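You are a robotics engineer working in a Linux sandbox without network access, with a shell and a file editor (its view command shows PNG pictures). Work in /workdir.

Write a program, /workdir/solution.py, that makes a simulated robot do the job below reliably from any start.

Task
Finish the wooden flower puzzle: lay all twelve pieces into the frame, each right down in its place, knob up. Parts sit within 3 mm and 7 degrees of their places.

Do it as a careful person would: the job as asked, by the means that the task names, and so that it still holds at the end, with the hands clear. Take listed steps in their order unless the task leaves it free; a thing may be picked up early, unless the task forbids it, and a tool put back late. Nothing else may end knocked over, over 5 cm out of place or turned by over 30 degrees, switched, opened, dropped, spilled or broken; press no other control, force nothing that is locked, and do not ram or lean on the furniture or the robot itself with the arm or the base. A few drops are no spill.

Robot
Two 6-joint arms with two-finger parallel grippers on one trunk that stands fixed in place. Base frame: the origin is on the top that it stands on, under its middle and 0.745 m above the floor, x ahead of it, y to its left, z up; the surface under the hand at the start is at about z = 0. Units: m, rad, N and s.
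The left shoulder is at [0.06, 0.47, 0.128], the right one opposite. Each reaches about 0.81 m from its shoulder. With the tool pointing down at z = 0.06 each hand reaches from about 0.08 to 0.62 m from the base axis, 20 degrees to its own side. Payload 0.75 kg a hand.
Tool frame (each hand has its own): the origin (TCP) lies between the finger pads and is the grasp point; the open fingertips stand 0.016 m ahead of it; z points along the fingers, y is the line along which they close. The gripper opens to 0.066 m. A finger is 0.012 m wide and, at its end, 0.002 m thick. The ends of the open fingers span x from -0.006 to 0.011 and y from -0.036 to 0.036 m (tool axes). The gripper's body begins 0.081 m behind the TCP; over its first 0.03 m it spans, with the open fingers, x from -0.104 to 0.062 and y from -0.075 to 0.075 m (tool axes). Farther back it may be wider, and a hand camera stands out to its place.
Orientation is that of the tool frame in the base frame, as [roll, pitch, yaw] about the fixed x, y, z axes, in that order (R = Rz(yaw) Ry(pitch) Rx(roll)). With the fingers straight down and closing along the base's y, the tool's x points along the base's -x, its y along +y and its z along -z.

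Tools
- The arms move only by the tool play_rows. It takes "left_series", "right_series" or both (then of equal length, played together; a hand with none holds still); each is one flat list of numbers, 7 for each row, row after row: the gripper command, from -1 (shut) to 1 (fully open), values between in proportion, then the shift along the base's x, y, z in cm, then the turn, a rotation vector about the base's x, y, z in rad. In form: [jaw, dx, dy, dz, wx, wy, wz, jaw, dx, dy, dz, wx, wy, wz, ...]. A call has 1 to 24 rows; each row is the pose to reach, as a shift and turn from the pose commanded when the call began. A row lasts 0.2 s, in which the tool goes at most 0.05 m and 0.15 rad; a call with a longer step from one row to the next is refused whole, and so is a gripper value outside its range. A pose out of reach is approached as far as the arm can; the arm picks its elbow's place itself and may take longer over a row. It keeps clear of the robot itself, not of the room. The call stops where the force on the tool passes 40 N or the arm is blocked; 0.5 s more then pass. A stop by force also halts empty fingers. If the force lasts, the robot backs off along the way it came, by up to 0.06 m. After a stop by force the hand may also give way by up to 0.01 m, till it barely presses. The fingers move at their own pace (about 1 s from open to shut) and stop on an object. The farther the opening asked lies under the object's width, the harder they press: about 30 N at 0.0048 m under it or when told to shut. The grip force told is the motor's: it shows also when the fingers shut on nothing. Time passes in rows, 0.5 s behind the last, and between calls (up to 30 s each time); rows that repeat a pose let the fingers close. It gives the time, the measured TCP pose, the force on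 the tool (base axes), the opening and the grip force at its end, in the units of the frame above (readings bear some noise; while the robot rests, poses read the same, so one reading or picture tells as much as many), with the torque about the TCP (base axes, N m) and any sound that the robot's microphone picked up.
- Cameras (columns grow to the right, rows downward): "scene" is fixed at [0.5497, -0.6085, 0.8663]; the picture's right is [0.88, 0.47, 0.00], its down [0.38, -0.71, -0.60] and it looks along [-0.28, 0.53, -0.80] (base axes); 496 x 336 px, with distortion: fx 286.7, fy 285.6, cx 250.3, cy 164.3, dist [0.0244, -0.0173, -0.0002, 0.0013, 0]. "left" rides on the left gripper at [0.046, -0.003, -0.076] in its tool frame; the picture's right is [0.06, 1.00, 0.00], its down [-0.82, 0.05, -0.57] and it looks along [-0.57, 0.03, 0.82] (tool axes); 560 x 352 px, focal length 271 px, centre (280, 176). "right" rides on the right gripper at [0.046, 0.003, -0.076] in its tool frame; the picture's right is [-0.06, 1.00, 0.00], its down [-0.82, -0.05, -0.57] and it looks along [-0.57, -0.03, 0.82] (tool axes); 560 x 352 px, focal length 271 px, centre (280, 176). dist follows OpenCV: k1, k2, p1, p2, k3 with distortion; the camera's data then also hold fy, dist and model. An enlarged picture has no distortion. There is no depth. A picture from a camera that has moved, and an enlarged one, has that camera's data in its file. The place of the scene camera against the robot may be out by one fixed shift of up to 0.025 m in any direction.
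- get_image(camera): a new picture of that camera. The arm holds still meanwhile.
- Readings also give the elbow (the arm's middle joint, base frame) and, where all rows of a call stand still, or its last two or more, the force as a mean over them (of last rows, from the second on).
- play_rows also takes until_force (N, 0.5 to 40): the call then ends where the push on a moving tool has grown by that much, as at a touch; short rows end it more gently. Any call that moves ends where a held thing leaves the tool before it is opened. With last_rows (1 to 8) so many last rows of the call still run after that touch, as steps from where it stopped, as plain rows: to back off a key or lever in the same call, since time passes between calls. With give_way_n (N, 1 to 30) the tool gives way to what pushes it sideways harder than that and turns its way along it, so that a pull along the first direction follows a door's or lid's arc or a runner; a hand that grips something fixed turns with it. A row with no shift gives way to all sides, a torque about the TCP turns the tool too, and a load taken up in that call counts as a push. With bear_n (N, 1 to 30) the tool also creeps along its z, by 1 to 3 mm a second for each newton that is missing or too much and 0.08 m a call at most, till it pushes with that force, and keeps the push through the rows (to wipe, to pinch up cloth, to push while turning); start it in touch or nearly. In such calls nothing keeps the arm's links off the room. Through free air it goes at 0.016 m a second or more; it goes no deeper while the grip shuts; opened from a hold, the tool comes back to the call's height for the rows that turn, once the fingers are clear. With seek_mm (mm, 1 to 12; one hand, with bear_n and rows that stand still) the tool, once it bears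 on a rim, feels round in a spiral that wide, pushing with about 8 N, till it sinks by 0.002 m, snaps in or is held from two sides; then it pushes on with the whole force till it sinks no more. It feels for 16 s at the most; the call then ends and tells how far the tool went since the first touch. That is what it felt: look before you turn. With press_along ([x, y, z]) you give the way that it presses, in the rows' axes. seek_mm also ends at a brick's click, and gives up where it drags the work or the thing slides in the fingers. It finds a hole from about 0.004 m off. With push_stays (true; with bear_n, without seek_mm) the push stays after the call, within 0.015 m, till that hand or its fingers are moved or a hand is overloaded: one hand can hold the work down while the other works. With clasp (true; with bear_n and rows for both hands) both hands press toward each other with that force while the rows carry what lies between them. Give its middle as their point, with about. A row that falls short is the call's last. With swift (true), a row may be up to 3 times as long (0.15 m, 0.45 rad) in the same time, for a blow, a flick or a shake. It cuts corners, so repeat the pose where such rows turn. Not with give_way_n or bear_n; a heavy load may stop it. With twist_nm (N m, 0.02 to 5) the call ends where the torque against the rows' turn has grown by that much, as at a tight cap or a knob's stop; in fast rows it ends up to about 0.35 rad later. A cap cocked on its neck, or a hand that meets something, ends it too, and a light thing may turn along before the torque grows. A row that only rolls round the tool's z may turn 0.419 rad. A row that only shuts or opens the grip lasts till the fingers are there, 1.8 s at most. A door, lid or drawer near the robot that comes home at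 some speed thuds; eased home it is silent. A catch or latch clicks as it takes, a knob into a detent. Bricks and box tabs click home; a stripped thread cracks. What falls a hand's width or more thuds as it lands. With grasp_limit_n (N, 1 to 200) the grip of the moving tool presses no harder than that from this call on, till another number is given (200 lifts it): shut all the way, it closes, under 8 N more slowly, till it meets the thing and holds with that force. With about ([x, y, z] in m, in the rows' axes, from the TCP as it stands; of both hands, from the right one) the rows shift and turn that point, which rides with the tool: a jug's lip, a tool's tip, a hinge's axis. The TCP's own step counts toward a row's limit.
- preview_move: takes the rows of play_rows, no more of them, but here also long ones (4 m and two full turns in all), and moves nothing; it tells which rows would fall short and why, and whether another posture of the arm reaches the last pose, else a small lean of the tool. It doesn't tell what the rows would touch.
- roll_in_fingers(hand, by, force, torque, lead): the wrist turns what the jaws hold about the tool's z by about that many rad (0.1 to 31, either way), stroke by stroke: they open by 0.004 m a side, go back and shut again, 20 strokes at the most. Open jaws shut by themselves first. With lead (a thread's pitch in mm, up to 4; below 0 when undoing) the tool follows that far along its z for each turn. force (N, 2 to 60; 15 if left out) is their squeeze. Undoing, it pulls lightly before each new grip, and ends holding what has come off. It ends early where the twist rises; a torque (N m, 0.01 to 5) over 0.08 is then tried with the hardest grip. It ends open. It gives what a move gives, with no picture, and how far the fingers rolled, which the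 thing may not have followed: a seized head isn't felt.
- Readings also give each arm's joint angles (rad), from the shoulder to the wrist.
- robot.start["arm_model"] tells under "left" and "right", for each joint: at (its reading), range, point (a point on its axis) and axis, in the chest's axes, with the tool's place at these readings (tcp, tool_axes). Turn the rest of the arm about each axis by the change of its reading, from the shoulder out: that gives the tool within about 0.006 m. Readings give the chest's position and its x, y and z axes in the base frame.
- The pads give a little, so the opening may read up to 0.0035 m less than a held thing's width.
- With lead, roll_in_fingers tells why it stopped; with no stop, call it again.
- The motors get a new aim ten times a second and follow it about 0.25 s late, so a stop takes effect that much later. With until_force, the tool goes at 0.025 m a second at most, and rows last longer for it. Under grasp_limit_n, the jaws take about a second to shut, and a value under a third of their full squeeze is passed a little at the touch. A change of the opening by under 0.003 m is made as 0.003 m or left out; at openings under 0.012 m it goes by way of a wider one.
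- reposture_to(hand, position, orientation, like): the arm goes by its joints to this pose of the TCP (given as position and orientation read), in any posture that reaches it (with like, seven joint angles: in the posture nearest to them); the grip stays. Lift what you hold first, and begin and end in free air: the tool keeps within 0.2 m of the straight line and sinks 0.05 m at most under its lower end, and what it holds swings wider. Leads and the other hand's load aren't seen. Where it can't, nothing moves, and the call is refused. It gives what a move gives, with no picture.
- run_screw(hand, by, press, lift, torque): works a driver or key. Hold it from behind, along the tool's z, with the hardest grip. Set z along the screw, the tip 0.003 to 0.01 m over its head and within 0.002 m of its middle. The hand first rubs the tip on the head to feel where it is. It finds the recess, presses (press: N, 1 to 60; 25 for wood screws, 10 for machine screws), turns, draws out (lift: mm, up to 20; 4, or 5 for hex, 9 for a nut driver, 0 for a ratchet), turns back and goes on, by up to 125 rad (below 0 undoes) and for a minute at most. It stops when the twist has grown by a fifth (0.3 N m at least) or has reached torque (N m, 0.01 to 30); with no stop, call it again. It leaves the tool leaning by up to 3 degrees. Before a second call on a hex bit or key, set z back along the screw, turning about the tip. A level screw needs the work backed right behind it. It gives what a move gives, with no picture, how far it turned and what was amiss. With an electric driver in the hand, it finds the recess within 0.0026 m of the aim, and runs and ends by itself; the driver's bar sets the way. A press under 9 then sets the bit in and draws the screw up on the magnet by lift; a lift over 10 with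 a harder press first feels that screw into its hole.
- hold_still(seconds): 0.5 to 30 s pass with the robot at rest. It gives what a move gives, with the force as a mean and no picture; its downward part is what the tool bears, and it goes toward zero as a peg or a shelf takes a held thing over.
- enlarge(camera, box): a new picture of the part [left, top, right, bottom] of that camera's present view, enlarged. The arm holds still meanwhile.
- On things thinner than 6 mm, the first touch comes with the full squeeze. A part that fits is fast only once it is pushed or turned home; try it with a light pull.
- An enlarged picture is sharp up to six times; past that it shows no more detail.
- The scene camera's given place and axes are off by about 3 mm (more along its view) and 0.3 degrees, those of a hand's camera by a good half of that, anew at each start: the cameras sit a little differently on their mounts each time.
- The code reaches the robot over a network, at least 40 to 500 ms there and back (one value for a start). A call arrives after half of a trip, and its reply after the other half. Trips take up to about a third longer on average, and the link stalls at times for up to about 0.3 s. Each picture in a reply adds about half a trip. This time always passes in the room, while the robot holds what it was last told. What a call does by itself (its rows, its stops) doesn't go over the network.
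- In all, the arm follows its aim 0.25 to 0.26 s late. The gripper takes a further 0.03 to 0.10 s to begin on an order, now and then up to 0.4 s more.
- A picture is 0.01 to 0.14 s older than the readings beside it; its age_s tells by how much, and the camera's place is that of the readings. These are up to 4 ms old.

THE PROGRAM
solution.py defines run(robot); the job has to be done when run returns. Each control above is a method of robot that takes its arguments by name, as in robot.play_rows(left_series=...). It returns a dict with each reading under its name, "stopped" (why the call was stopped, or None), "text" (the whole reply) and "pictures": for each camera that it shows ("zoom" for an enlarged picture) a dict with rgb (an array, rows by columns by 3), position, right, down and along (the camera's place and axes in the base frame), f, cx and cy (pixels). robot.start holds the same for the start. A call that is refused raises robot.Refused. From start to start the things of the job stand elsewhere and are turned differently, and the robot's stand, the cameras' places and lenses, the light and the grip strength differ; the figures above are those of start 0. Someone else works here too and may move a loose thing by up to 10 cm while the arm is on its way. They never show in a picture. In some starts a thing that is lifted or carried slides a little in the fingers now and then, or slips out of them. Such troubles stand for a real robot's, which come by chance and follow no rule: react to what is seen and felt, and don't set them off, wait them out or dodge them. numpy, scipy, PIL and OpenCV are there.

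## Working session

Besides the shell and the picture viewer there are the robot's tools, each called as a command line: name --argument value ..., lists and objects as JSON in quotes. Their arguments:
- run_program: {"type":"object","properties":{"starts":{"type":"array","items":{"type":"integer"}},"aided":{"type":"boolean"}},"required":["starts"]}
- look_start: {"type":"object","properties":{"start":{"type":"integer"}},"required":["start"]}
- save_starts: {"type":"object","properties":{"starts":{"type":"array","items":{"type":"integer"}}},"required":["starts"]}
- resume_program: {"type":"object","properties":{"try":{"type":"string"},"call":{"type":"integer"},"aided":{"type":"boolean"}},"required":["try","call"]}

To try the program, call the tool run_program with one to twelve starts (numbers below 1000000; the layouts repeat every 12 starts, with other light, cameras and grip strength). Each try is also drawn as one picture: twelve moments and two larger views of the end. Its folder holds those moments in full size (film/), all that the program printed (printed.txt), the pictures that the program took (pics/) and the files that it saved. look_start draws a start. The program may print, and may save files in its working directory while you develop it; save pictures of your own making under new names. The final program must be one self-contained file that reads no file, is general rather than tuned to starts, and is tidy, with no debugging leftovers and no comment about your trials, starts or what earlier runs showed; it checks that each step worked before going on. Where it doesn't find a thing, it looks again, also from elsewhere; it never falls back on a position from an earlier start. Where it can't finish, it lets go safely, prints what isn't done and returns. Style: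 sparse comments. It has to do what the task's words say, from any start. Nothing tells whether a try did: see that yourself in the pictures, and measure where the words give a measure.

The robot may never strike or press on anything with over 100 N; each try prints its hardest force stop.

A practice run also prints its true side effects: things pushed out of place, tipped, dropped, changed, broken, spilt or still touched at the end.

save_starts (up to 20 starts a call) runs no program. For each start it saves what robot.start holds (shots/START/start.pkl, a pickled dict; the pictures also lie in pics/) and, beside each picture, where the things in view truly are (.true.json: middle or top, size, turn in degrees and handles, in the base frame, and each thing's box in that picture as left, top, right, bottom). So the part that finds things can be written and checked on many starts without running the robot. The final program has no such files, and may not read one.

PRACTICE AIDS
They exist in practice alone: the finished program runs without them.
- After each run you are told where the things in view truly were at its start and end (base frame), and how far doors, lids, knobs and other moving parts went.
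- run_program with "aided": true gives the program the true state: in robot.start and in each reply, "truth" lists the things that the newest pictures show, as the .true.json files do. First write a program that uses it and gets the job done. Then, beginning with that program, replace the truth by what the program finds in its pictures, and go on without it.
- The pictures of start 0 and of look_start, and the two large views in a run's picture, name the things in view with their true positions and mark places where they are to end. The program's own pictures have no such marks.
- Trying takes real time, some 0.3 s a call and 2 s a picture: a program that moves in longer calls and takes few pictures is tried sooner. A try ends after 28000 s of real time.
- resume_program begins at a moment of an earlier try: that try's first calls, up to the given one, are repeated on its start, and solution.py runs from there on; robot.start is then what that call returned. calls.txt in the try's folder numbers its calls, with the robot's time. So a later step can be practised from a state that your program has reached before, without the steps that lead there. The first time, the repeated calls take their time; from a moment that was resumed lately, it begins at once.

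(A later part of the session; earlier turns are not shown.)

run_program --starts '[0,1]' --aided true

```text
start 0: the program crashed; ended at 508 s after 510 calls; force stops 0; side effects: pz leaf0 is still touched; picture: runs/023_start0/film.png
truly, at the start (base frame, m): puzzle frame middle [0.308, -0.021, 0.009], turned 162.0 degrees; yellow petal piece middle [0.463, 0.173, 0.022], turned 125.0 degrees; yellow petal piece middle [0.344, 0.272, 0.022], turned 84.0 degrees; yellow petal piece middle [0.192, 0.367, 0.019], turned -60.0 degrees; yellow petal piece middle [0.465, -0.424, 0.022], turned 158.0 degrees; yellow petal piece middle [0.354, -0.411, 0.022], turned 24.0 degrees; yellow petal piece middle [0.232, -0.272, 0.022], turned 174.0 degrees; orange middle piece middle [0.353, -0.3, 0.022], turned -80.0 degrees; large leaf piece middle [0.327, 0.386, 0.022], turned 124.0 degrees; long leaf piece middle [0.458, -0.295, 0.022], turned 151.0 degrees; broad leaf piece middle [0.202, -0.416, 0.018], turned -175.0 degrees; small leaf piece middle [0.253, 0.257, 0.022], turned -54.0 degrees; brown stalk piece middle [0.415, 0.319, 0.022], turned -80.0 degrees; puzzle pieces board middle [0.35, -0.333, 0.004], turned -92.0 degrees; puzzle parts board middle [0.333, 0.275, 0.004], turned -85.0 degrees
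truly, at the end (base frame, m): puzzle frame middle [0.308, -0.019, 0.009], turned 163.0 degrees; yellow petal piece middle [0.463, 0.173, 0.022], turned 125.0 degrees; yellow petal piece middle [0.344, 0.272, 0.022], turned 84.0 degrees; yellow petal piece middle [0.192, 0.367, 0.019], turned -60.0 degrees; yellow petal piece middle [0.465, -0.424, 0.022], turned 158.0 degrees; yellow petal piece middle [0.354, -0.411, 0.022], turned 24.0 degrees; orange middle piece middle [0.353, -0.3, 0.022], turned -80.0 degrees; large leaf piece middle [0.354, 0.045, 0.044], turned 155.0 degrees; long leaf piece middle [0.458, -0.295, 0.022], turned 151.0 degrees; broad leaf piece middle [0.202, -0.416, 0.018], turned -175.0 degrees; small leaf piece middle [0.253, 0.257, 0.022], turned -54.0 degrees; brown stalk piece middle [0.415, 0.319, 0.022], turned -80.0 degrees; puzzle parts board middle [0.333, 0.275, 0.004], turned -85.0 degrees; puzzle pieces board middle [0.35, -0.333, 0.004], turned -92.0 degrees; yellow t-shirt middle [0.305, -0.586, 0.028], its own corners (two of the hem, then the upper outer ends) [[0.242, -0.568, 0.002], [0.271, -0.655, 0.002], [0.301, -0.682, 0.001], [0.261, -0.504, 0.001]], the middle of its top edge [0.405, -0.607, 0.002], 20% lying open
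Traceback (most recent call last):
  File "solution.py", line 1687, in run
    try: JOB[0].run()
         ~~~~~~~~~~^^
  File "solution.py", line 1629, in run
    if not self.step():
           ~~~~~~~~~^^
  File "solution.py", line 1615, in step
    self.fill(*pair)
    ~~~~~~~~~^^^^^^^
  File "solution.py", line 1598, in fill
    self.transfer(piece, slot)
    ~~~~~~~~~~~~~^^^^^^^^^^^^^
  File "solution.py", line 1574, in transfer
    self.insert(arm, slot, aim @ flat(0, 0, turns[grasp]), slot.place @ pose((0.8, 0, 0)) if kind is PETAL else None)
    ~~~~~~~~~~~^^^^^^^^^^^^^^^^^^^^^^^^^^^^^^^^^^^^^^^^^^^^^^^^^^^^^^^^^^^^^^^^^^^^^^^^^^^^^^^^^^^^^^^^^^^^^^^^^^^^^^
  File "solution.py", line 1703, in insert
    raise SystemError('experiment over')
SystemError: experiment over

start 1: the program crashed; ended at 554 s after 541 calls; force stops 0; side effects: pz leaf0 is still touched; picture: runs/023_start1/film.png
truly, at the start (base frame, m): puzzle frame middle [0.354, -0.009, 0.009], turned -89.0 degrees; yellow petal piece middle [0.46, 0.185, 0.022], turned -115.0 degrees; yellow petal piece middle [0.357, 0.24, 0.022], turned 1.0 degrees; yellow petal piece middle [0.112, 0.242, 0.014], turned 118.0 degrees; yellow petal piece middle [0.471, -0.391, 0.022], turned -8.0 degrees; yellow petal piece middle [0.34, -0.44, 0.022], turned 59.0 degrees; yellow petal piece middle [0.228, -0.279, 0.022], turned 52.0 degrees; orange middle piece middle [0.372, -0.33, 0.022], turned -144.0 degrees; large leaf piece middle [0.355, 0.353, 0.022], turned 130.0 degrees; long leaf piece middle [0.482, -0.271, 0.019], turned -120.0 degrees; broad leaf piece middle [0.249, -0.388, 0.022], turned -38.0 degrees; small leaf piece middle [0.281, 0.245, 0.022], turned 165.0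 degrees; brown stalk piece middle [0.435, 0.312, 0.022], turned -85.0 degrees; puzzle parts board middle [0.35, 0.275, 0.004], turned -90.0 degrees; puzzle pieces board middle [0.347, -0.329, 0.004], turned -89.0 degrees
truly, at the end (base frame, m): puzzle frame middle [0.354, -0.009, 0.009], turned -90.0 degrees; yellow petal piece middle [0.46, 0.185, 0.022], turned -115.0 degrees; yellow petal piece middle [0.357, 0.24, 0.022], turned 1.0 degrees; yellow petal piece middle [0.471, -0.391, 0.022], turned -8.0 degrees; yellow petal piece middle [0.34, -0.44, 0.022], turned 59.0 degrees; yellow petal piece middle [0.228, -0.279, 0.022], turned 52.0 degrees; orange middle piece middle [0.372, -0.33, 0.022], turned -144.0 degrees; large leaf piece middle [0.279, 0.015, 0.045], turned -98.0 degrees; long leaf piece middle [0.482, -0.271, 0.019], turned -120.0 degrees; broad leaf piece middle [0.249, -0.388, 0.022], turned -38.0 degrees; small leaf piece middle [0.281, 0.245, 0.022], turned 165.0 degrees; brown stalk piece middle [0.435, 0.312, 0.022], turned -85.0 degrees; puzzle pieces board middle [0.347, -0.329, 0.004], turned -89.0 degrees; puzzle parts board middle [0.35, 0.275, 0.004], turned -90.0 degrees; yellow t-shirt middle [0.305, -0.586, 0.028], its own corners (two of the hem, then the upper outer ends) [[0.242, -0.568, 0.002], [0.271, -0.655, 0.002], [0.301, -0.682, 0.001], [0.261, -0.504, 0.001]], the middle of its top edge [0.405, -0.607, 0.002], 20% lying open
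Traceback (most recent call last):
  File "solution.py", line 1687, in run
    try: JOB[0].run()
         ~~~~~~~~~~^^
  File "solution.py", line 1629, in run
    if not self.step():
           ~~~~~~~~~^^
  File "solution.py", line 1615, in step
    self.fill(*pair)
    ~~~~~~~~~^^^^^^^
  File "solution.py", line 1598, in fill
    self.transfer(piece, slot)
    ~~~~~~~~~~~~~^^^^^^^^^^^^^
  File "solution.py", line 1574, in transfer
    self.insert(arm, slot, aim @ flat(0, 0, turns[grasp]), slot.place @ pose((0.8, 0, 0)) if kind is PETAL else None)
    ~~~~~~~~~~~^^^^^^^^^^^^^^^^^^^^^^^^^^^^^^^^^^^^^^^^^^^^^^^^^^^^^^^^^^^^^^^^^^^^^^^^^^^^^^^^^^^^^^^^^^^^^^^^^^^^^^
  File "solution.py", line 1703, in insert
    raise SystemError('experiment over')
SystemError: experiment over
```

```bash
cd /workdir; for s in 0 1; do grep -E "TRIAL|descent|END|track 2|held" runs/023_start$s/notes.txt | sed -E 's/a\([^)]*\) //g' | cut -c1-1100; done
```

```text
[30 138s] held 0.61 57 change [ 0.3  0.6  0.9 12.3 -0.  -2.3] knob [3.5 0.6 8.2] axis [ -8.9 -13.5]
[32 144s] held 0.59 57 change [ 0.  -0.1 -0.1  1.3  0.1 -0.4] knob [3.4 0.5 8.3] axis [ -9.8 -14.3]
[34 144s] track 2 0.6 116 [ 0.1  0.1  0.   0.8 -1.2 -1.3]
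[34 144s] TRIAL 0 [0. 0.]
[34 169s] descent t(-0.2 1.3 z17.4 y-0 F2) t(-0.3 0.3 z17.5 y-0 F1) t(-0.4 0.2 z17.4 y-0 F2) l(-0.2 0.1 z17.2 y-0 F1) l(0.2 0.1 z17.0 y-0 F3) l(0.5 -0.1 z16.7 y-0 F3) l(0.0 -0.2 z15.2 y-2 F2) l(0.6 -0.2 z15.0 y-2 F2) l(-0.5 -0.1 z13.1 y-2 F2) l(-0.3 -0.0 z12.8 y-2 F3) l(-1.0 -0.3 z10.0 y-2 F2) p(-0.8 -0.3 z8.6 y-2 F2) p(-0.6 -0.3 z7.4 y-1 F3) p(-0.3 -0.3 z7.1 y-1 F4) p(-0.0 -0.3 z7.0 y-1 F4) p(0.3 -0.3 z6.4 y-1 F6) r(1.2 0.8 z5.0 y-1 F5) r(1.3 1.0 z4.5 y-1 F5) p(1.5 1.2 z4.4 y-3 F4) p(1.8 1.3 z4.1 y-3 F6) r(1.1 0.6 z2.3 y6 F2) p(1.1 0.6 z2.3 y6 F5) p(1.0 0.6 z2.1 y6 F6) | tilt [ -8.3 -16.1]
[35 172s] held 0.58 58 change [-0.2  0.2  0.3  1.5 -4.4  4.9] knob [3.7 0.5 8. ] axis [ -7.7 -18.5]
[37 178s] held 0.6 58 change [-0.  -0.3 -0.5 -1.4 -2.  -2.6] knob [3.6 0.3 8.6] axis [ -5.3 -18.8]
[39 178s] track 2 0.62 116 [-0.1 -0.1 -0.1  1.  -1.  -0.1]
[39 178s] TRIAL 0 [-0.  0.]
[39 210s] descent e(0.8 0.6 z2.0 y6 F4) t(-2.0 0.5 z17.5 y-10 F-0) t(-1.9 -0.1 z17.6 y-1 F-0) l(-1.6 -0.0 z17.7 y-1 F0) l(-1.6 0.1 z16.6 y-1 F0) l(-1.3 -0.1 z15.4 y-1 F1) l(-0.9 -0.1 z14.4 y-1 F1) l(-0.1 0.2 z12.0 y-1 F-1) l(0.5 0.2 z11.8 y-1 F0) l(1.5 0.3 z11.8 y-0 F1) t(1.5 0.3 z11.7 y-0 F0) t(1.5 0.3 z11.6 y-0 F1) t(1.6 0.3 z11.6 y-0 F2) t(1.6 0.3 z11.5 y-0 F1) t(2.0 -1.5 z10.8 y5 F2) t(2.3 -1.7 z10.4 y5 F0) t(0.8 0.3 z10.1 y7 F-0) t(1.3 0.4 z10.1 y5 F1) t(1.7 0.5 z10.0 y5 F1) t(1.7 0.5 z9.9 y1 F0) p(2.4 0.2 z9.9 y1 F2) p(2.8 0.3 z9.9 y2 F3) p(3.9 0.6 z9.6 y2 F4) r(3.0 -0.4 z6.0 y7 F1) p(2.5 -0.2 z5.3 y7 F3) p(2.4 -0.1 z5.2 y5 F3) p(2.2 -0.0 z4.9 y5 F4) r(1.8 0.4 z2.6 y1 F1) p(1.9 0.7 z2.3 y0 F4) r(1.6 0.9 z1.6 y5 F0) p(1.6 0.9 z1.6 y3 F1) p(1.7 0.9 z1.6 y3 F3) p(1.9 1.0 z1.6 y3 F4) | tilt [ 3.1 -3.3]
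[40 215s] held 0.6 57 change [ 0.2  0.2  0.6 -1.9 -4.9  5.8] knob [3.6 0.5 8. ] axis [ -0.5 -21. ]
[42 222s] held 0.61 57 change [-0.  -0.3 -0.5  0.9 -3.5 -1.4] knob [3.5 0.3 8.5] axis [  1.3 -24.2]
[44 222s] track 2 0.62 115 [-0.1  0.   0.   1.6 -0.5 -1. ]
[44 222s] TRIAL 1.0 [-0.8 -0.6]
[44 246s] descent e(2.0 0.9 z1.6 y3 F3) e(2.0 0.9 z1.6 y3 F3) e(2.1 0.9 z1.6 y3 F2) t(0.6 0.8 z16.4 y2 F1) t(0.6 0.8 z16.3 y2 F1) t(0.5 -0.2 z16.2 y2 F-0) l(0.2 -0.3 z15.8 y2 F1) t(0.1 -0.2 z15.7 y2 F-0) l(0.1 -0.3 z15.6 y2 F1) t(-0.0 -0.3 z15.5 y2 F2) t(0.1 -0.3 z15.4 y2 F2) t(0.5 -0.2 z14.4 y5 F2) l(-0.6 -0.1 z12.4 y7 F1) t(-1.3 -0.3 z12.2 y3 F-0) t(-1.8 -0.3 z12.2 y3 F0) t(-1.9 -0.2 z12.2 y3 F0) l(-1.6 -0.2 z12.2 y3 F1) l(-0.8 1.1 z11.9 y3 F1) t(-0.8 1.0 z11.5 y3 F0) t(0.3 0.2 z11.7 y-1 F2) l(0.9 0.1 z11.7 y-1 F2) l(1.2 0.1 z11.2 y-1 F1) l(1.2 0.0 z9.8 y1 F2) p(1.3 0.0 z9.3 y1 F3) p(1.5 -0.0 z8.8 y1 F4) p(1.6 0.0 z8.3 y1 F2) p(2.1 0.1 z7.0 y1 F3) p(2.1 0.3 z5.7 y1 F3) p(2.2 0.3 z5.6 y1 F3) p(2.4 0.6 z4.7 y1 F4) p(2.0 1.1 z2.1 y1 F4) p(2.2 1.0 z1.8 y1 F6) | tilt [-16.7 -16.7]
[45 251s] held 0.61 57 change [-0.1  0.4  0.4  6.7 10.4 10.4] knob [3.6 0.5 8. ] axis [-10.7 -21.4]
[47 259s] held 0.6 57 change [-0.  -0.2 -0.4  0.3 -3.7 -0.6] knob [3.5 0.3 8.4] axis [ -8.4 -24.3]
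[49 259s] track 2 0.65 117 [-0.2 -0.2  0.1  1.2 -1.4 -1.2]
[49 259s] TRIAL 1.0 [ 0.9 -0.5]
[49 279s] descent e(2.2 1.0 z1.7 y1 F6) e(2.2 1.0 z1.7 y1 F5) e(2.0 1.0 z1.7 y1 F3) e(2.0 1.1 z1.7 y1 F0) t(-1.9 -0.2 z18.2 y2 F1) l(-2.1 -0.2 z16.5 y2 F1) l(-2.0 0.1 z14.4 y2 F1) l(-2.0 -0.1 z11.7 y2 F0) l(-1.2 0.1 z10.5 y2 F-1) l(-0.6 0.0 z9.0 y2 F-0) p(0.4 0.0 z8.8 y2 F1) p(0.3 -0.1 z6.3 y2 F1) p(1.9 0.2 z6.4 y1 F2) p(2.2 0.2 z6.3 y0 F2) p(2.2 0.2 z6.3 y0 F4) r(1.9 0.8 z5.1 y11 F2) p(1.9 0.8 z5.1 y11 F3) r(0.7 1.0 z3.3 y10 F4) r(2.1 1.1 z2.1 y12 F1) p(2.1 1.1 z2.1 y12 F1) p(2.2 1.0 z1.9 y12 F4) | tilt [ 0.4 -0.6]
[50 284s] held 0.64 54 change [-0.1 -0.1  0.  19.1 31.4 -0.5] knob [3.  0.3 8.4] axis [-44.  -15.1]
[52 293s] held 0.58 54 change [0.  0.2 0.3 0.6 1.8 2.1] knob [3.1 0.5 8.1] axis [-45.7 -14.2]
[54 293s] track 2 0.63 116 [ 0.  -0.   0.  -1.8 -1.9 -1.2]
[54 293s] TRIAL 1.0 [0.2 1. ]
[54 313s] descent e(2.3 1.1 z1.8 y12 F3) e(2.3 1.1 z1.7 y12 F2) e(1.4 1.2 z1.6 y12 F-0) t(-0.1 -0.7 z16.6 y3 F2) t(-0.3 0.9 z16.6 y5 F3) t(-0.1 0.1 z16.0 y3 F3) l(0.3 -0.0 z15.6 y3 F3) l(-0.3 -0.4 z13.5 y3 F2) t(-0.1 -0.3 z13.0 y3 F2) t(-0.3 -0.5 z12.8 y3 F2) t(-0.4 -0.4 z12.6 y3 F2) t(-0.3 1.5 z12.4 y4 F2) t(-0.4 0.8 z12.0 y3 F2) t(-0.5 0.7 z11.8 y3 F2) t(-0.6 -0.5 z12.1 y2 F1) t(-0.6 -0.7 z12.0 y2 F1) t(-0.7 -0.6 z11.9 y2 F1) l(-0.7 -0.8 z11.8 y2 F2) l(-0.2 -0.7 z11.6 y2 F2) l(-0.1 -0.9 z9.9 y2 F1) p(0.4 -0.7 z9.1 y3 F3) p(0.9 -0.7 z8.8 y3 F3) p(0.2 -0.9 z7.0 y3 F2) p(1.0 -0.8 z6.2 y2 F3) p(1.3 -0.5 z5.2 y2 F5) p(1.0 -0.5 z4.8 y1 F3) p(1.1 -0.1 z2.7 y1 F3) p(0.9 -0.3 z2.0 y1 F6) | tilt [-15.4  -4.3]
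[55 316s] held 0.6 54 change [-0.1  0.1 -0.2 19.5  4.4  9.3] knob [3.  0.3 8.3] axis [-62.8 -24.5]
[57 324s] held 0.62 54 change [ 0.  -0.  -0.1 -0.7  0.8 -0.4] knob [3.  0.3 8.4] axis [-62.8 -23.4]
[59 324s] track 2 0.63 115 [ 0.3  0.1  0.   0.7 -2.1 -1.2]
[59 324s] TRIAL 1.5 [-1.5 -0.3]
[59 345s] descent e(0.9 -0.3 z2.0 y1 F2) t(1.4 1.2 z18.5 y3 F1) t(1.2 0.1 z18.1 y2 F1) l(1.1 0.1 z17.7 y2 F2) l(1.1 0.2 z17.0 y2 F3) l(-0.4 0.2 z13.6 y2 F1) l(-0.3 0.3 z13.6 y2 F2) t(-0.4 0.2 z13.4 y2 F2) l(-0.5 0.3 z12.4 y2 F1) t(0.1 -0.3 z10.6 y0 F1) t(-0.1 -0.3 z10.5 y0 F2) t(-0.1 -0.3 z10.4 y0 F0) t(-1.3 -0.2 z10.2 y0 F-1) l(-1.2 -0.1 z10.2 y0 F0) l(-1.3 -0.2 z9.8 y0 F-0) p(-0.8 -0.2 z8.9 y0 F0) p(-0.7 -0.0 z7.6 y1 F-0) p(0.0 -0.1 z7.2 y1 F0) p(0.7 -0.1 z7.1 y-0 F3) p(1.3 0.0 z6.8 y1 F4) p(1.4 0.1 z6.7 y1 F3) p(1.8 0.1 z5.5 y-1 F4) r(2.1 0.9 z2.2 y4 F2) p(2.1 1.0 z2.2 y4 F2) p(2.1 1.0 z2.2 y4 F5) | tilt [ -8.5 -14.2]
[60 348s] held 0.52 55 change [  0.1   0.2   0.5 -20.  -12.5   7.7] knob [3.3 0.5 7.8] axis [-39.7 -18.8]
[62 356s] held 0.59 55 change [ 0.  -0.3 -0.6 -2.8 -6.4 -0.5] knob [3.2 0.3 8.4] axis [-33.3 -21.5]
[64 356s] track 2 0.6 120 [ 0.1  0.2 -0.   0.4 -1.4 -1.2]
[64 356s] TRIAL 1.5 [ 0.7 -1.3]
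[64 384s] descent e(2.1 1.0 z2.1 y4 F3) t(-2.4 1.9 z15.9 y1 F2) t(-2.6 0.8 z16.0 y-0 F-0) t(-3.1 -0.3 z15.8 y6 F0) t(-3.8 -0.8 z15.6 y6 F-0) t(-2.8 -0.5 z15.8 y4 F0) t(-2.7 -0.5 z15.7 y4 F1) t(-2.6 -0.4 z15.6 y4 F1) t(-3.8 1.4 z15.6 y-1 F-0) t(-2.6 0.6 z15.4 y-3 F2) t(-2.6 0.6 z15.3 y-3 F1) t(-2.6 -0.3 z15.1 y-3 F0) t(-3.0 -0.3 z15.1 y-3 F1) l(-2.2 -0.4 z13.6 y-3 F-1) l(-1.5 -0.5 z13.0 y-3 F-0) l(-1.4 -0.3 z11.4 y-3 F-0) l(-1.2 -0.2 z11.0 y-3 F0) l(-0.7 -0.2 z9.9 y-5 F0) p(0.3 -0.4 z8.1 y-5 F1) p(0.5 -0.2 z7.0 y-5 F2) p(1.2 -0.1 z7.0 y-5 F2) p(1.5 -0.1 z6.1 y-5 F3) p(2.1 -0.0 z5.9 y-5 F3) p(2.1 0.2 z6.0 y-3 F6) r(1.9 1.1 z4.7 y-6 F4) r(2.0 1.3 z4.6 y-1 F3) r(1.3 2.4 z3.5 y-1 F4) | tilt [12.1 -5.9]
[65 389s] held 0.6 54 change [-0.2 -0.   0.2 16.7 30.7 18.1] knob [2.8 0.3 8.2] axis [-66.4 -10.1]
[67 396s] held 0.61 54 change [ 0.  -0.  -0.1  0.1 -2.1 -0.4] knob [2.8 0.3 8.3] axis [-65.1 -11.8]
[69 396s] track 2 0.63 121 [-0.3 -0.   0.2 -0.2 -1.6 -1.4]
[69 396s] TRIAL 1.5 [1.  1.1]
[69 420s] descent e(1.2 2.3 z3.5 y-1 F5) e(1.2 2.4 z3.4 y-3 F4) e(1.2 2.4 z3.4 y-3 F2) e(1.2 2.4 z3.4 y-3 F0) t(-0.7 0.0 z17.5 y5 F1) l(-1.7 0.3 z17.5 y4 F0) t(-1.8 0.4 z17.5 y4 F1) t(-1.7 0.4 z17.4 y4 F1) t(-1.2 0.5 z17.3 y4 F2) t(-1.6 -0.6 z17.4 y4 F0) t(-0.9 -0.4 z15.8 y5 F2) t(-1.0 -0.3 z15.7 y5 F2) t(-0.8 -0.1 z15.6 y5 F1) l(-0.8 -0.2 z15.5 y2 F1) l(-0.5 -0.1 z15.4 y2 F1) l(0.1 0.2 z15.3 y4 F2) l(0.4 0.2 z15.2 y3 F1) l(0.5 0.7 z13.8 y3 F2) t(0.5 0.7 z13.5 y3 F2) t(0.5 0.7 z13.4 y3 F1) t(-0.5 -0.5 z12.0 y2 F1) t(-0.8 -0.8 z11.7 y1 F1) l(-0.8 -0.8 z11.6 y1 F1) l(-1.0 -0.6 z9.6 y3 F1) p(-0.4 -0.4 z8.6 y1 F1) p(0.5 -0.4 z8.4 y1 F3) p(0.6 -0.3 z7.3 y1 F2) p(0.4 -0.4 z5.8 y1 F3) p(0.4 -0.4 z5.4 y1 F4) p(0.4 -0.4 z4.2 y1 F2) p(0.6 -0.3 z2.8 y1 F3) p(1.0 -0.2 z1.9 y1 F4) p(1.2 -0.2 z1.4 y1 F5) | tilt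 [-8.8 -4.9]
[70 424s] held 0.57 53 change [ 0.   0.1  0.1  4.6 -5.6  2. ] knob [2.9 0.3 8.2] axis [-64.8 -19. ]
[72 430s] held 0.62 53 change [-0.  -0.  -0.1  1.8  0.1 -0.9] knob [2.8 0.3 8.2] axis [-66.2 -20.2]
[74 430s] track 2 0.62 122 [ 0.2 -0.1 -0.2  1.3 -1.4 -1.1]
[74 430s] TRIAL 2.0 [-1.9  0.7]
[74 464s] descent e(1.0 -0.3 z1.5 y2 F4) e(1.0 -0.3 z1.5 y2 F3) e(0.5 -0.2 z1.5 y1 F2) t(0.4 0.4 z19.2 y-2 F1) t(0.3 0.6 z19.2 y-2 F-0) t(0.3 0.7 z19.2 y-2 F-1) t(0.1 0.7 z19.3 y-1 F-2) t(0.1 0.7 z19.4 y-1 F-0) t(-0.4 0.1 z19.4 y-2 F-1) l(-0.4 0.1 z19.5 y-2 F-1) l(0.3 0.0 z19.6 y-2 F-0) l(0.5 0.0 z19.6 y-2 F-1) l(1.9 0.3 z19.5 y-2 F3) t(1.7 0.3 z19.3 y-2 F1) t(1.5 0.2 z19.1 y-2 F1) l(0.4 -0.6 z14.6 y4 F0) t(0.4 -0.5 z14.4 y4 F0) t(0.3 -0.3 z14.4 y4 F-0) t(0.3 -0.3 z14.4 y4 F-0) t(0.3 -0.3 z14.4 y4 F-1) l(0.7 -0.2 z14.1 y4 F1) l(1.1 -0.1 z13.9 y5 F1) l(0.6 -0.0 z12.1 y5 F1) l(-1.0 -0.2 z9.5 y4 F0) p(-1.1 -0.1 z8.5 y2 F0) p(-0.8 -0.1 z7.8 y3 F1) p(-0.4 0.0 z7.6 y3 F2) p(-0.2 0.1 z7.6 y4 F2) p(0.0 -0.1 z6.5 y4 F3) p(0.2 0.0 z6.1 y4 F3) p(0.2 0.0 z6.0 y4 F3) p(0.6 0.4 z5.6 y4 F5) r(1.1 0.8 z4.6 y7 F2) p(1.0 0.8 z4.6 y7 F5) r(1.5 1.8 z3.9 y9 F2) p(1.5 1.8 z3.9 y9 F4) r(1.9 1.3 z3.9 y9 F6) | tilt [-19.9 -16.5]
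[75 467s] held 0.52 54 change [   0.8   -0.6    1.  -111.6  -60.5  -37.9] knob [3.4 0.8 7.3] axis [56.5 11.8]
[77 475s] held 0.61 54 change [ -0.   -0.3  -0.9   0.8 -18.6   2.7] knob [3.3 0.4 8.2] axis [68.9 -2.1]
[79 475s] track 2 0.58 122 [ 0.1 -0.  -0.  -0.7 -1.6 -0.9]
[79 475s] TRIAL 2.0 [ 0. -2.]
[79 503s] descent e(1.9 1.3 z3.9 y9 F2) t(-1.6 1.5 z18.2 y7 F3) t(-1.8 -1.1 z17.4 y2 F1) t(-2.0 -1.3 z17.2 y1 F2) t(-2.5 0.8 z15.6 y5 F0) t(-3.2 0.9 z15.6 y2 F-0) t(-2.3 0.3 z15.6 y0 F3) t(-2.0 0.2 z15.6 y0 F2) l(-2.1 0.2 z15.5 y0 F1) l(-2.1 0.2 z15.4 y-2 F1) l(-2.5 0.2 z12.7 y-2 F-0) l(-0.7 0.1 z11.0 y-2 F0) l(-0.1 0.3 z10.9 y-2 F1) t(0.2 0.3 z10.7 y-2 F1) t(0.4 0.3 z10.6 y-2 F1) t(-0.0 -0.6 z9.1 y-4 F-0) p(0.1 -0.7 z9.0 y-5 F0) p(0.9 -0.6 z8.2 y-5 F2) p(2.1 -0.6 z8.3 y-4 F2) p(2.0 -0.7 z7.1 y-4 F2) p(2.2 -0.7 z6.4 y-6 F1) p(3.1 -0.6 z6.3 y-6 F2) p(3.8 -0.7 z6.0 y-6 F5) r(4.2 -0.7 z5.6 y-7 F4) p(4.2 -0.7 z5.6 y-7 F6) r(4.2 -0.6 z5.3 y-5 F5) p(4.1 -0.6 z5.3 y-5 F8) r(4.2 -0.6 z5.2 y-2 F9) | tilt [  5.9 -15.5]
[79 508s] END cpu 50 real 658 calls 510
[30 145s] held 0.48 75 change [  0.7   1.2  -8.7  -6.4   5.8 -30.1] knob [ 4.1 -0.  18.1] axis [2.3 4.1]
[32 152s] held 0.44 76 change [-0.  -0.  -0.   1.3  0.1  0.1] knob [ 4.1 -0.  18.1] axis [1.2 4.8]
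[34 152s] track 2 0.57 145 [ 0.3  0.  -0.   0.3  0.9  0.5]
[34 152s] TRIAL 0 [0. 0.]
[34 184s] descent t(-0.8 0.2 z19.5 y-2 F-1) l(-0.8 0.2 z19.5 y-2 F0) l(0.0 0.2 z19.4 y-2 F2) l(1.0 -1.0 z19.8 y-4 F1) t(0.9 -0.5 z19.7 y-4 F0) t(0.7 -0.0 z19.5 y-2 F1) l(0.6 0.1 z19.4 y-2 F0) l(1.2 0.1 z19.2 y-2 F2) l(0.1 0.4 z16.1 y-3 F1) t(-0.1 0.5 z15.9 y-3 F1) t(-0.2 0.4 z15.8 y-3 F0) t(-0.3 0.3 z15.7 y-3 F1) t(-0.7 -0.6 z14.0 y-5 F1) t(-1.9 0.1 z13.9 y1 F-1) l(-1.9 0.1 z13.9 y1 F-0) l(-1.8 0.2 z13.6 y1 F0) l(-1.5 0.1 z11.6 y1 F0) l(-1.0 0.3 z10.6 y1 F-1) t(-0.6 0.2 z10.3 y1 F-0) l(-0.2 0.0 z9.3 y1 F0) p(0.1 0.2 z8.0 y2 F0) p(1.8 0.2 z8.1 y1 F1) p(1.9 0.4 z6.9 y2 F1) p(2.4 0.2 z5.9 y2 F2) p(3.7 0.2 z5.8 y1 F2) p(4.0 0.2 z5.6 y1 F3) p(4.0 0.3 z5.2 y1 F5) r(2.5 1.3 z3.3 y5 F5) r(2.8 1.3 z3.3 y8 F4) r(3.4 2.0 z3.2 y10 F5) | tilt [ -5.7 -13.4]
[35 189s] held 0.49 76 change [  0.3   1.2  -0.2  88.2 -33.7   9.9] knob [ 4.1 -0.1 18.3] axis [-92.2  17.6]
[37 197s] held 0.49 76 change [ 0.1  0.  -0.1 -7.2 -2.4 -0.1] knob [ 4.3 -0.1 18.5] axis [-87.1  12. ]
[39 197s] track 2 0.53 140 [-0.2  0.2  0.  -0.8 -3.1  0.3]
[39 197s] TRIAL 0 [-0.  0.]
[39 221s] descent e(3.4 2.0 z3.2 y10 F3) e(3.4 2.0 z3.2 y10 F2) e(2.4 1.6 z3.1 y7 F-0) t(-0.2 -1.0 z17.1 y-4 F1) t(-0.3 -1.0 z17.0 y-4 F1) t(0.1 1.3 z17.3 y-3 F0) t(0.1 0.1 z16.7 y-5 F1) l(-0.7 0.1 z15.0 y-3 F1) l(-0.3 -0.1 z14.7 y-3 F1) l(0.1 0.1 z14.6 y-3 F1) l(0.5 0.0 z14.4 y-3 F2) l(0.3 -0.4 z12.9 y-2 F2) t(0.1 -0.4 z12.6 y-3 F2) t(-0.0 -0.4 z12.5 y-3 F2) t(-0.0 0.0 z12.1 y-2 F2) l(-0.1 -0.0 z11.2 y-2 F1) l(-0.6 -0.0 z9.8 y-3 F3) p(-0.3 -0.0 z9.7 y-3 F2) p(0.1 -0.0 z9.5 y-2 F2) p(0.3 -0.0 z8.8 y-1 F3) p(0.9 -0.2 z8.2 y-1 F2) p(0.8 -0.3 z7.0 y-1 F3) p(1.4 -0.5 z6.6 y-1 F3) p(1.2 -0.5 z4.9 y-1 F3) p(0.8 -0.9 z3.5 y-1 F3) p(0.8 -0.8 z3.0 y-1 F2) p(0.7 -1.2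 z1.9 y-4 F2) p(0.7 -1.1 z1.5 y-2 F4) p(1.2 -0.9 z0.8 y-2 F4) p(1.4 -0.8 z0.3 y-2 F6) | tilt [-24.    3.1]
[40 226s] held 0.53 76 change [-0.1  0.3  0.6 15.9  6.9 -4.4] knob [ 4.3 -0.1 17.9] axis [-97.6  25.7]
[42 235s] held 0.5 76 change [ 0.  -0.1 -0.2 -3.6  0.5 -2. ] knob [ 4.3 -0.1 18.1] axis [-94.3  24.4]
[44 235s] track 2 0.54 137 [ 0.1  0.1 -0.1 -0.5 -2.1  0.1]
[44 235s] TRIAL 1.0 [-0.8 -0.6]
[44 260s] descent e(1.4 -0.8 z0.2 y-2 F5) e(1.4 -0.8 z0.2 y-2 F6) e(1.4 -0.8 z0.2 y-2 F4) e(1.4 -0.8 z0.2 y-2 F1) t(-0.8 0.8 z17.4 y-1 F2) t(-0.6 -0.1 z17.2 y-2 F2) l(-0.5 -0.6 z17.1 y-2 F2) t(-0.6 -0.7 z17.0 y-2 F2) t(-0.6 -0.5 z16.8 y-3 F1) t(-2.2 0.5 z15.4 y-2 F0) t(-2.2 0.6 z15.3 y-2 F-0) t(-1.4 -0.4 z15.3 y-3 F0) t(-1.0 0.1 z15.3 y-1 F-0) l(-0.8 -0.0 z15.0 y-2 F2) l(-0.7 0.4 z14.2 y-3 F2) t(-0.6 0.4 z14.0 y-3 F1) t(-0.7 -0.2 z13.8 y-2 F0) l(-0.7 -0.1 z13.2 y-2 F1) l(-0.1 -0.4 z12.5 y-2 F2) t(-0.2 -0.3 z10.9 y-3 F1) t(-0.1 0.3 z10.9 y-3 F0) l(0.5 0.1 z10.5 y-3 F1) l(1.6 0.4 z10.0 y-3 F2) l(1.8 0.4 z9.2 y-1 F3) p(2.0 0.3 z8.0 y-1 F2) p(1.6 0.5 z6.2 y-1 F3) p(1.8 0.4 z5.0 y-1 F5) p(1.8 0.3 z4.9 y-1 F4) p(1.8 0.3 z4.8 y-1 F4) p(1.7 -0.8 z2.6 y0 F3) p(1.9 -0.7 z1.8 y1 F3) p(1.9 -0.7 z0.6 y1 F5) | tilt [-2.2 -9.4]
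[45 264s] held 0.51 76 change [  0.1  -0.2  -0.4 -13.5  -8.4 -15.6] knob [ 4.3 -0.1 18.5] axis [-86.4  10.7]
[47 271s] held 0.49 76 change [ 0.  -0.   0.  -1.7  1.  -0.5] knob [ 4.3 -0.1 18.5] axis [-84.5  10.8]
[49 271s] track 2 0.54 142 [-0.2 -0.   0.2 -0.8 -1.2  0.7]
[49 271s] TRIAL 1.0 [ 0.9 -0.5]
[49 300s] descent e(1.8 -0.6 z0.6 y1 F5) e(1.8 -0.6 z0.5 y1 F3) t(-1.3 -0.6 z18.4 y0 F0) t(-1.3 -0.7 z18.4 y0 F-0) t(-1.0 -0.5 z18.3 y1 F1) t(-1.0 -0.5 z18.3 y1 F-1) t(-1.0 -0.5 z18.3 y1 F-2) t(-1.1 1.7 z17.4 y1 F1) t(-1.2 0.5 z17.3 y-1 F-1) t(-1.8 0.5 z17.4 y-1 F-1) t(-1.8 0.5 z17.4 y-1 F-2) t(-1.1 -1.1 z17.5 y-4 F-0) t(-1.1 -1.0 z17.5 y-4 F-1) t(-1.1 -1.0 z17.5 y-2 F-0) l(-1.2 -1.0 z17.5 y-2 F0) l(-0.9 -0.9 z17.5 y-2 F0) l(-0.3 -0.9 z17.4 y-2 F1) l(1.1 -0.7 z17.4 y-2 F2) l(1.4 -0.3 z17.3 y-1 F3) l(1.4 -0.2 z15.8 y-2 F2) l(0.8 -0.1 z14.2 y-2 F3) l(-0.5 -0.2 z12.0 y-0 F2) l(-0.3 -0.3 z11.6 y-0 F2) l(0.2 -0.2 z11.2 y-0 F2) l(-0.9 -0.3 z8.8 y-1 F3) p(-0.5 -0.3 z8.3 y-2 F2) p(-0.2 -0.2 z7.8 y-1 F2) p(-0.5 -0.3 z6.9 y1 F2) p(-0.9 -0.2 z5.1 y1 F3) p(-0.7 -0.2 z5.0 y1 F3) p(-0.4 -0.3 z4.7 y-0 F4) p(-0.3 -0.4 z2.8 y-0 F3) p(-0.1 -0.3 z0.9 y-0 F2) p(-0.1 -0.3 z0.7 y-0 F4) p(0.2 -0.4 z0.2 y-1 F4) p(0.5 -0.6 z-0.2 y-1 F5) | tilt [-16.3 -11.3]
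[50 305s] held 0.52 76 change [-0.   0.1  0.5 -0.8  5.8 -7. ] knob [ 4.4 -0.1 18. ] axis [-81.1  15.5]
[52 312s] held 0.49 77 change [ -0.1  -0.3  -0.6 -12.4   3.   -5.5] knob [ 4.3 -0.1 18.7] axis [-68.7  12.5]
[54 312s] track 2 0.54 140 [ 0.4 -0.   0.1 -0.4 -1.4  0.3]
[54 312s] TRIAL 1.0 [0.2 1. ]
[54 346s] descent e(0.8 -0.5 z-0.2 y-1 F6) e(0.7 -0.4 z-0.2 y-1 F4) e(0.7 -0.4 z-0.2 y-1 F4) t(-1.3 -2.0 z17.4 y-4 F1) t(-1.3 -2.3 z17.3 y-3 F-1) t(-2.7 1.1 z17.4 y0 F1) t(-2.3 1.3 z17.4 y0 F1) t(-2.7 -0.2 z17.3 y-0 F-1) l(-2.1 0.0 z18.7 y-0 F-2) l(-1.4 -0.1 z17.8 y-0 F-1) l(-1.1 -0.3 z16.7 y-0 F-1) t(-0.7 -0.2 z15.9 y-0 F0) l(-0.3 -0.3 z15.0 y-0 F-2) t(-0.1 -0.3 z15.0 y-0 F-0) t(1.0 -0.2 z15.2 y-0 F-0) l(3.4 -0.2 z14.8 y-0 F2) l(1.4 -0.4 z11.8 y1 F0) t(1.4 -0.4 z11.7 y1 F1) t(1.2 -0.3 z11.6 y1 F2) t(1.1 -0.3 z11.5 y1 F1) t(1.1 -0.2 z11.4 y1 F1) l(-0.1 -0.1 z9.4 y1 F2) p(-0.1 -0.0 z9.3 y1 F2) p(0.7 -0.2 z9.3 y1 F2) p(1.2 -0.1 z9.0 y1 F2) p(0.8 0.1 z7.4 y3 F2) p(1.4 0.2 z7.1 y2 F2) p(0.2 -0.1 z5.0 y1 F3) r(0.7 -0.3 z4.6 y-1 F1) p(0.6 -0.4 z4.7 y-1 F2) p(0.6 -0.4 z4.7 y-1 F3) r(1.0 -1.1 z3.3 y1 F0) p(0.9 -1.0 z3.2 y3 F1) p(1.5 -1.0 z2.8 y2 F6) r(0.3 -1.7 z1.2 y5 F4) | tilt [-12.1  18.9]
[55 351s] held 0.53 78 change [  0.4   0.3   0.3  20.9 -25.  -15. ] knob [ 4.3  0.  18.3] axis [-98.5  -0.6]
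[57 359s] held 0.49 78 change [-0.  -0.1 -0.2 -6.2  1.8 -1.3] knob [ 4.4 -0.  18.5] axis [-92.2  -1.7]
[59 359s] track 2 0.53 142 [ 0.3  0.1  0.1 -1.5 -1.5  1.1]
[59 359s] TRIAL 1.5 [-1.5 -0.3]
[59 392s] descent e(0.3 -1.7 z1.2 y5 F3) e(0.3 -1.7 z1.2 y5 F2) e(0.1 -1.5 z1.2 y3 F1) t(0.5 -0.8 z18.7 y-3 F0) t(0.4 -0.9 z18.7 y-3 F-1) t(0.8 -0.7 z17.6 y-3 F1) t(0.7 -0.6 z17.6 y-3 F0) t(-0.4 1.8 z17.7 y-1 F0) t(-1.3 0.8 z17.8 y-2 F-1) t(-0.2 -0.5 z17.7 y-3 F-0) t(-0.1 -0.4 z17.7 y-3 F-0) t(-0.1 -0.4 z17.7 y-3 F-2) t(0.0 -0.4 z17.8 y-3 F-1) t(0.9 1.1 z18.1 y-1 F2) t(0.9 0.3 z17.8 y-3 F0) l(0.8 0.3 z16.9 y-3 F1) l(0.9 0.4 z16.3 y-3 F1) l(0.7 0.2 z15.2 y-5 F1) l(0.4 0.3 z14.2 y-5 F1) l(0.2 0.3 z12.9 y-5 F0) l(0.1 0.0 z12.1 y-5 F2) l(0.2 0.2 z11.2 y-5 F1) l(-1.2 0.4 z8.9 y-6 F1) p(-0.5 0.4 z8.8 y-8 F1) p(-1.1 0.3 z7.5 y-6 F1) p(-0.7 0.3 z7.4 y-6 F1) p(-0.2 0.1 z7.3 y-6 F1) p(0.3 0.2 z6.8 y-6 F2) p(0.5 0.1 z6.5 y-6 F2) p(0.6 0.2 z6.0 y-6 F2) p(1.5 -0.0 z4.8 y-6 F3) p(1.9 -0.4 z4.4 y-6 F6) r(2.2 -0.9 z3.4 y-4 F2) p(2.2 -0.9 z3.4 y-4 F4) p(2.4 -0.8 z3.1 y-4 F5) r(2.2 -0.5 z0.1 y-7 F3) p(2.1 -0.6 z0.1 y-7 F4) | tilt [-18.3  -9.7]
[60 397s] held 0.52 78 change [ 0.   0.3  0.4  4.5  2.2 -4.6] knob [ 4.5 -0.  18. ] axis [-95.3   2.3]
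[62 404s] held 0.49 78 change [-0.   0.1  0.1  3.5  0.2  0.8] knob [ 4.5 -0.  17.9] axis [-98.3   3.9]
[64 404s] track 2 0.54 137 [ 0.1 -0.1  0.4 -1.6 -2.3  1. ]
[64 404s] TRIAL 1.5 [ 0.7 -1.3]
[64 428s] descent e(2.1 -0.5 z0.0 y-7 F3) e(1.9 -0.6 z-0.0 y-7 F3) e(1.7 -0.6 z0.3 y-7 F-1) t(-2.4 0.2 z18.6 y1 F-1) l(-2.4 0.1 z18.6 y-1 F0) l(-2.4 0.1 z18.7 y-1 F-1) l(-1.0 -0.0 z19.3 y-1 F-1) l(0.1 -0.3 z17.9 y-1 F0) t(-0.3 -0.0 z17.2 y-1 F0) l(0.2 -0.0 z16.9 y-1 F0) l(0.8 0.0 z15.9 y-1 F-0) l(2.0 0.1 z15.6 y-1 F1) l(2.0 -0.1 z14.3 y-1 F1) l(0.7 -0.1 z11.3 y0 F2) l(1.1 -0.1 z10.9 y-2 F1) l(0.3 0.0 z8.6 y-2 F2) p(0.0 0.1 z7.6 y-4 F2) p(-0.2 0.1 z7.1 y-4 F1) p(0.2 0.1 z7.1 y-4 F1) p(0.9 -0.1 z6.8 y-4 F2) p(1.3 -0.1 z6.5 y-4 F3) p(0.8 -0.0 z4.5 y-3 F2) p(1.0 -0.0 z4.3 y-3 F2) p(0.9 0.0 z3.9 y-3 F4) r(0.4 0.1 z0.3 y-6 F2) p(0.4 0.1 z0.3 y-6 F4) p(0.4 0.1 z0.3 y-6 F4) p(0.4 0.1 z0.3 y-6 F7) | tilt [-12.6 -16.2]
[65 433s] held 0.52 78 change [ 0.  -0.  -0.1 -1.3 -2.  -1.8] knob [ 4.5 -0.  18. ] axis [-98.    1.5]
[67 442s] held 0.5 78 change [-0.1 -0.2 -0.4 -7.   3.  -3.7] knob [ 4.4 -0.1 18.3] axis [-90.4   1.2]
[69 442s] track 2 0.54 140 [-0.   0.2 -0.1 -0.5 -2.4  0.2]
[69 442s] TRIAL 1.5 [1.  1.1]
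[69 470s] descent e(0.4 0.1 z0.3 y-6 F6) e(0.4 0.1 z0.3 y-6 F4) e(0.4 0.1 z0.3 y-6 F2) t(-0.8 -1.5 z18.3 y-6 F2) t(-1.3 -0.8 z16.5 y-2 F1) t(-1.5 0.0 z16.3 y2 F-0) l(-1.3 0.0 z16.1 y2 F1) l(-1.4 0.1 z16.0 y4 F1) l(-0.8 0.4 z14.1 y4 F-0) t(-2.3 0.8 z12.1 y4 F0) t(-1.8 0.1 z12.0 y3 F1) l(-1.8 -0.4 z11.2 y3 F-0) t(-1.7 -0.3 z11.2 y3 F-0) t(-1.5 -0.3 z11.2 y3 F-1) t(-1.1 -0.2 z11.6 y3 F-0) l(-0.3 -0.1 z11.7 y3 F1) l(-1.4 0.5 z9.6 y3 F0) p(-0.6 0.6 z8.6 y3 F0) p(0.3 0.6 z8.6 y3 F1) p(1.1 0.5 z8.3 y3 F2) p(2.5 0.9 z7.2 y4 F3) p(2.4 1.0 z5.6 y4 F1) p(2.8 0.9 z5.1 y4 F4) r(2.5 -0.5 z4.0 y4 F3) p(2.5 -0.5 z4.0 y4 F4) r(2.6 -0.9 z3.6 y6 F3) p(2.6 -0.9 z3.6 y6 F4) r(3.0 -1.7 z2.4 y10 F4) | tilt [-13.9   9. ]
[70 476s] held 0.53 78 change [  0.2  -1.1   0.8 -68.9  -9.7 -21.3] knob [ 4.3  0.1 17.6] axis [-32.1 -36.6]
[72 484s] held 0.47 78 change [-0.1 -0.1 -0.1  0.4  4.5  0. ] knob [ 4.2  0.1 17.7] axis [-30.6 -32.3]
[74 484s] track 2 0.54 138 [ 0.2  0.2  0.2 -1.4 -1.1  0.6]
[74 484s] TRIAL 2.0 [-1.9  0.7]
[74 513s] descent e(3.0 -1.7 z2.4 y8 F4) e(3.0 -1.7 z2.4 y8 F2) e(2.8 -1.8 z2.4 y8 F2) e(1.5 -2.0 z3.1 y8 F-0) t(2.5 -0.8 z18.5 y-1 F1) t(2.5 -0.8 z18.5 y-1 F1) t(0.4 0.3 z18.4 y-2 F0) t(1.2 0.5 z18.3 y-1 F1) t(1.1 0.6 z18.2 y-1 F2) t(1.3 0.6 z18.1 y-1 F1) t(1.3 0.0 z18.0 y-2 F0) l(2.1 -0.3 z17.7 y-2 F2) t(1.9 -0.2 z17.2 y-2 F3) l(0.2 -0.1 z15.0 y-3 F1) l(-0.7 -0.3 z13.4 y-2 F1) t(-0.8 -0.2 z13.3 y-2 F2) l(-0.5 -0.2 z13.1 y-2 F1) l(-0.1 -0.1 z13.0 y-2 F2) l(0.3 0.2 z11.7 y-2 F2) l(1.0 0.1 z11.4 y-2 F2) l(0.9 0.0 z10.1 y-3 F2) l(0.7 0.3 z8.3 y-3 F3) p(-0.1 0.2 z6.5 y-2 F3) p(-0.3 0.2 z6.2 y-2 F2) p(0.1 0.2 z5.7 y-2 F5) p(0.6 0.1 z5.3 y-2 F7) r(-0.1 0.1 z5.3 y0 F7) r(0.3 0.1 z5.3 y-2 F4) p(0.3 0.1 z5.3 y-2 F7) r(1.0 -0.2 z5.1 y-0 F8) | tilt [-12.9  -5. ]
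[75 519s] held 0.54 77 change [ -0.2  -0.1   0.2 -13.2  15.1   6. ] knob [ 4.2  0.  17.6] axis [-12.4 -24. ]
[77 528s] held 0.46 76 change [-0.1 -0.  -0.1  3.5  3.1  0.7] knob [ 4.1  0.1 17.6] axis [-14.3 -19.8]
[79 528s] track 2 0.55 144 [-0.2 -0.1  0.1 -0.4 -0.3 -0.1]
[79 528s] TRIAL 2.0 [ 0. -2.]
[79 552s] descent e(1.0 -0.2 z5.1 y-0 F7) e(1.0 -0.2 z5.1 y-0 F4) e(1.0 -0.2 z5.1 y-0 F5) e(0.3 -0.0 z5.2 y-0 F1) t(-0.0 -0.7 z18.5 y0 F2) t(-0.9 -1.3 z17.7 y2 F1) t(-0.9 -0.9 z17.6 y3 F2) t(-1.0 -0.8 z17.4 y3 F1) t(-0.9 1.9 z17.2 y8 F1) t(-1.4 1.0 z17.0 y5 F0) t(-1.1 -0.2 z17.1 y0 F1) l(-0.1 -0.2 z16.8 y0 F2) l(-0.1 -0.3 z16.6 y0 F3) t(-0.1 -0.3 z16.5 y0 F1) t(-0.2 -0.4 z16.3 y0 F1) t(-0.0 -0.5 z16.4 y0 F1) t(-0.0 -0.5 z16.3 y0 F3) t(0.0 -0.1 z15.9 y0 F2) l(0.4 0.1 z15.5 y-1 F2) l(0.6 -0.2 z14.5 y-0 F3) l(0.6 -0.2 z14.2 y-0 F2) l(0.1 0.0 z12.3 y-0 F2) l(0.1 0.0 z11.9 y-1 F2) l(0.4 0.3 z9.8 y-1 F2) p(0.1 0.1 z9.3 y1 F2) p(-0.2 0.0 z7.9 y1 F3) p(-0.2 0.1 z6.7 y1 F3) p(-0.4 0.2 z6.4 y1 F4) p(0.4 0.3 z5.1 y1 F3) p(0.8 0.3 z4.3 y1 F4) p(1.1 0.5 z2.9 y0 F2) p(1.0 0.5 z0.9 y-1 F6) | tilt [-16.9 -19.3]
[79 554s] END cpu 53 real 702 calls 541
```

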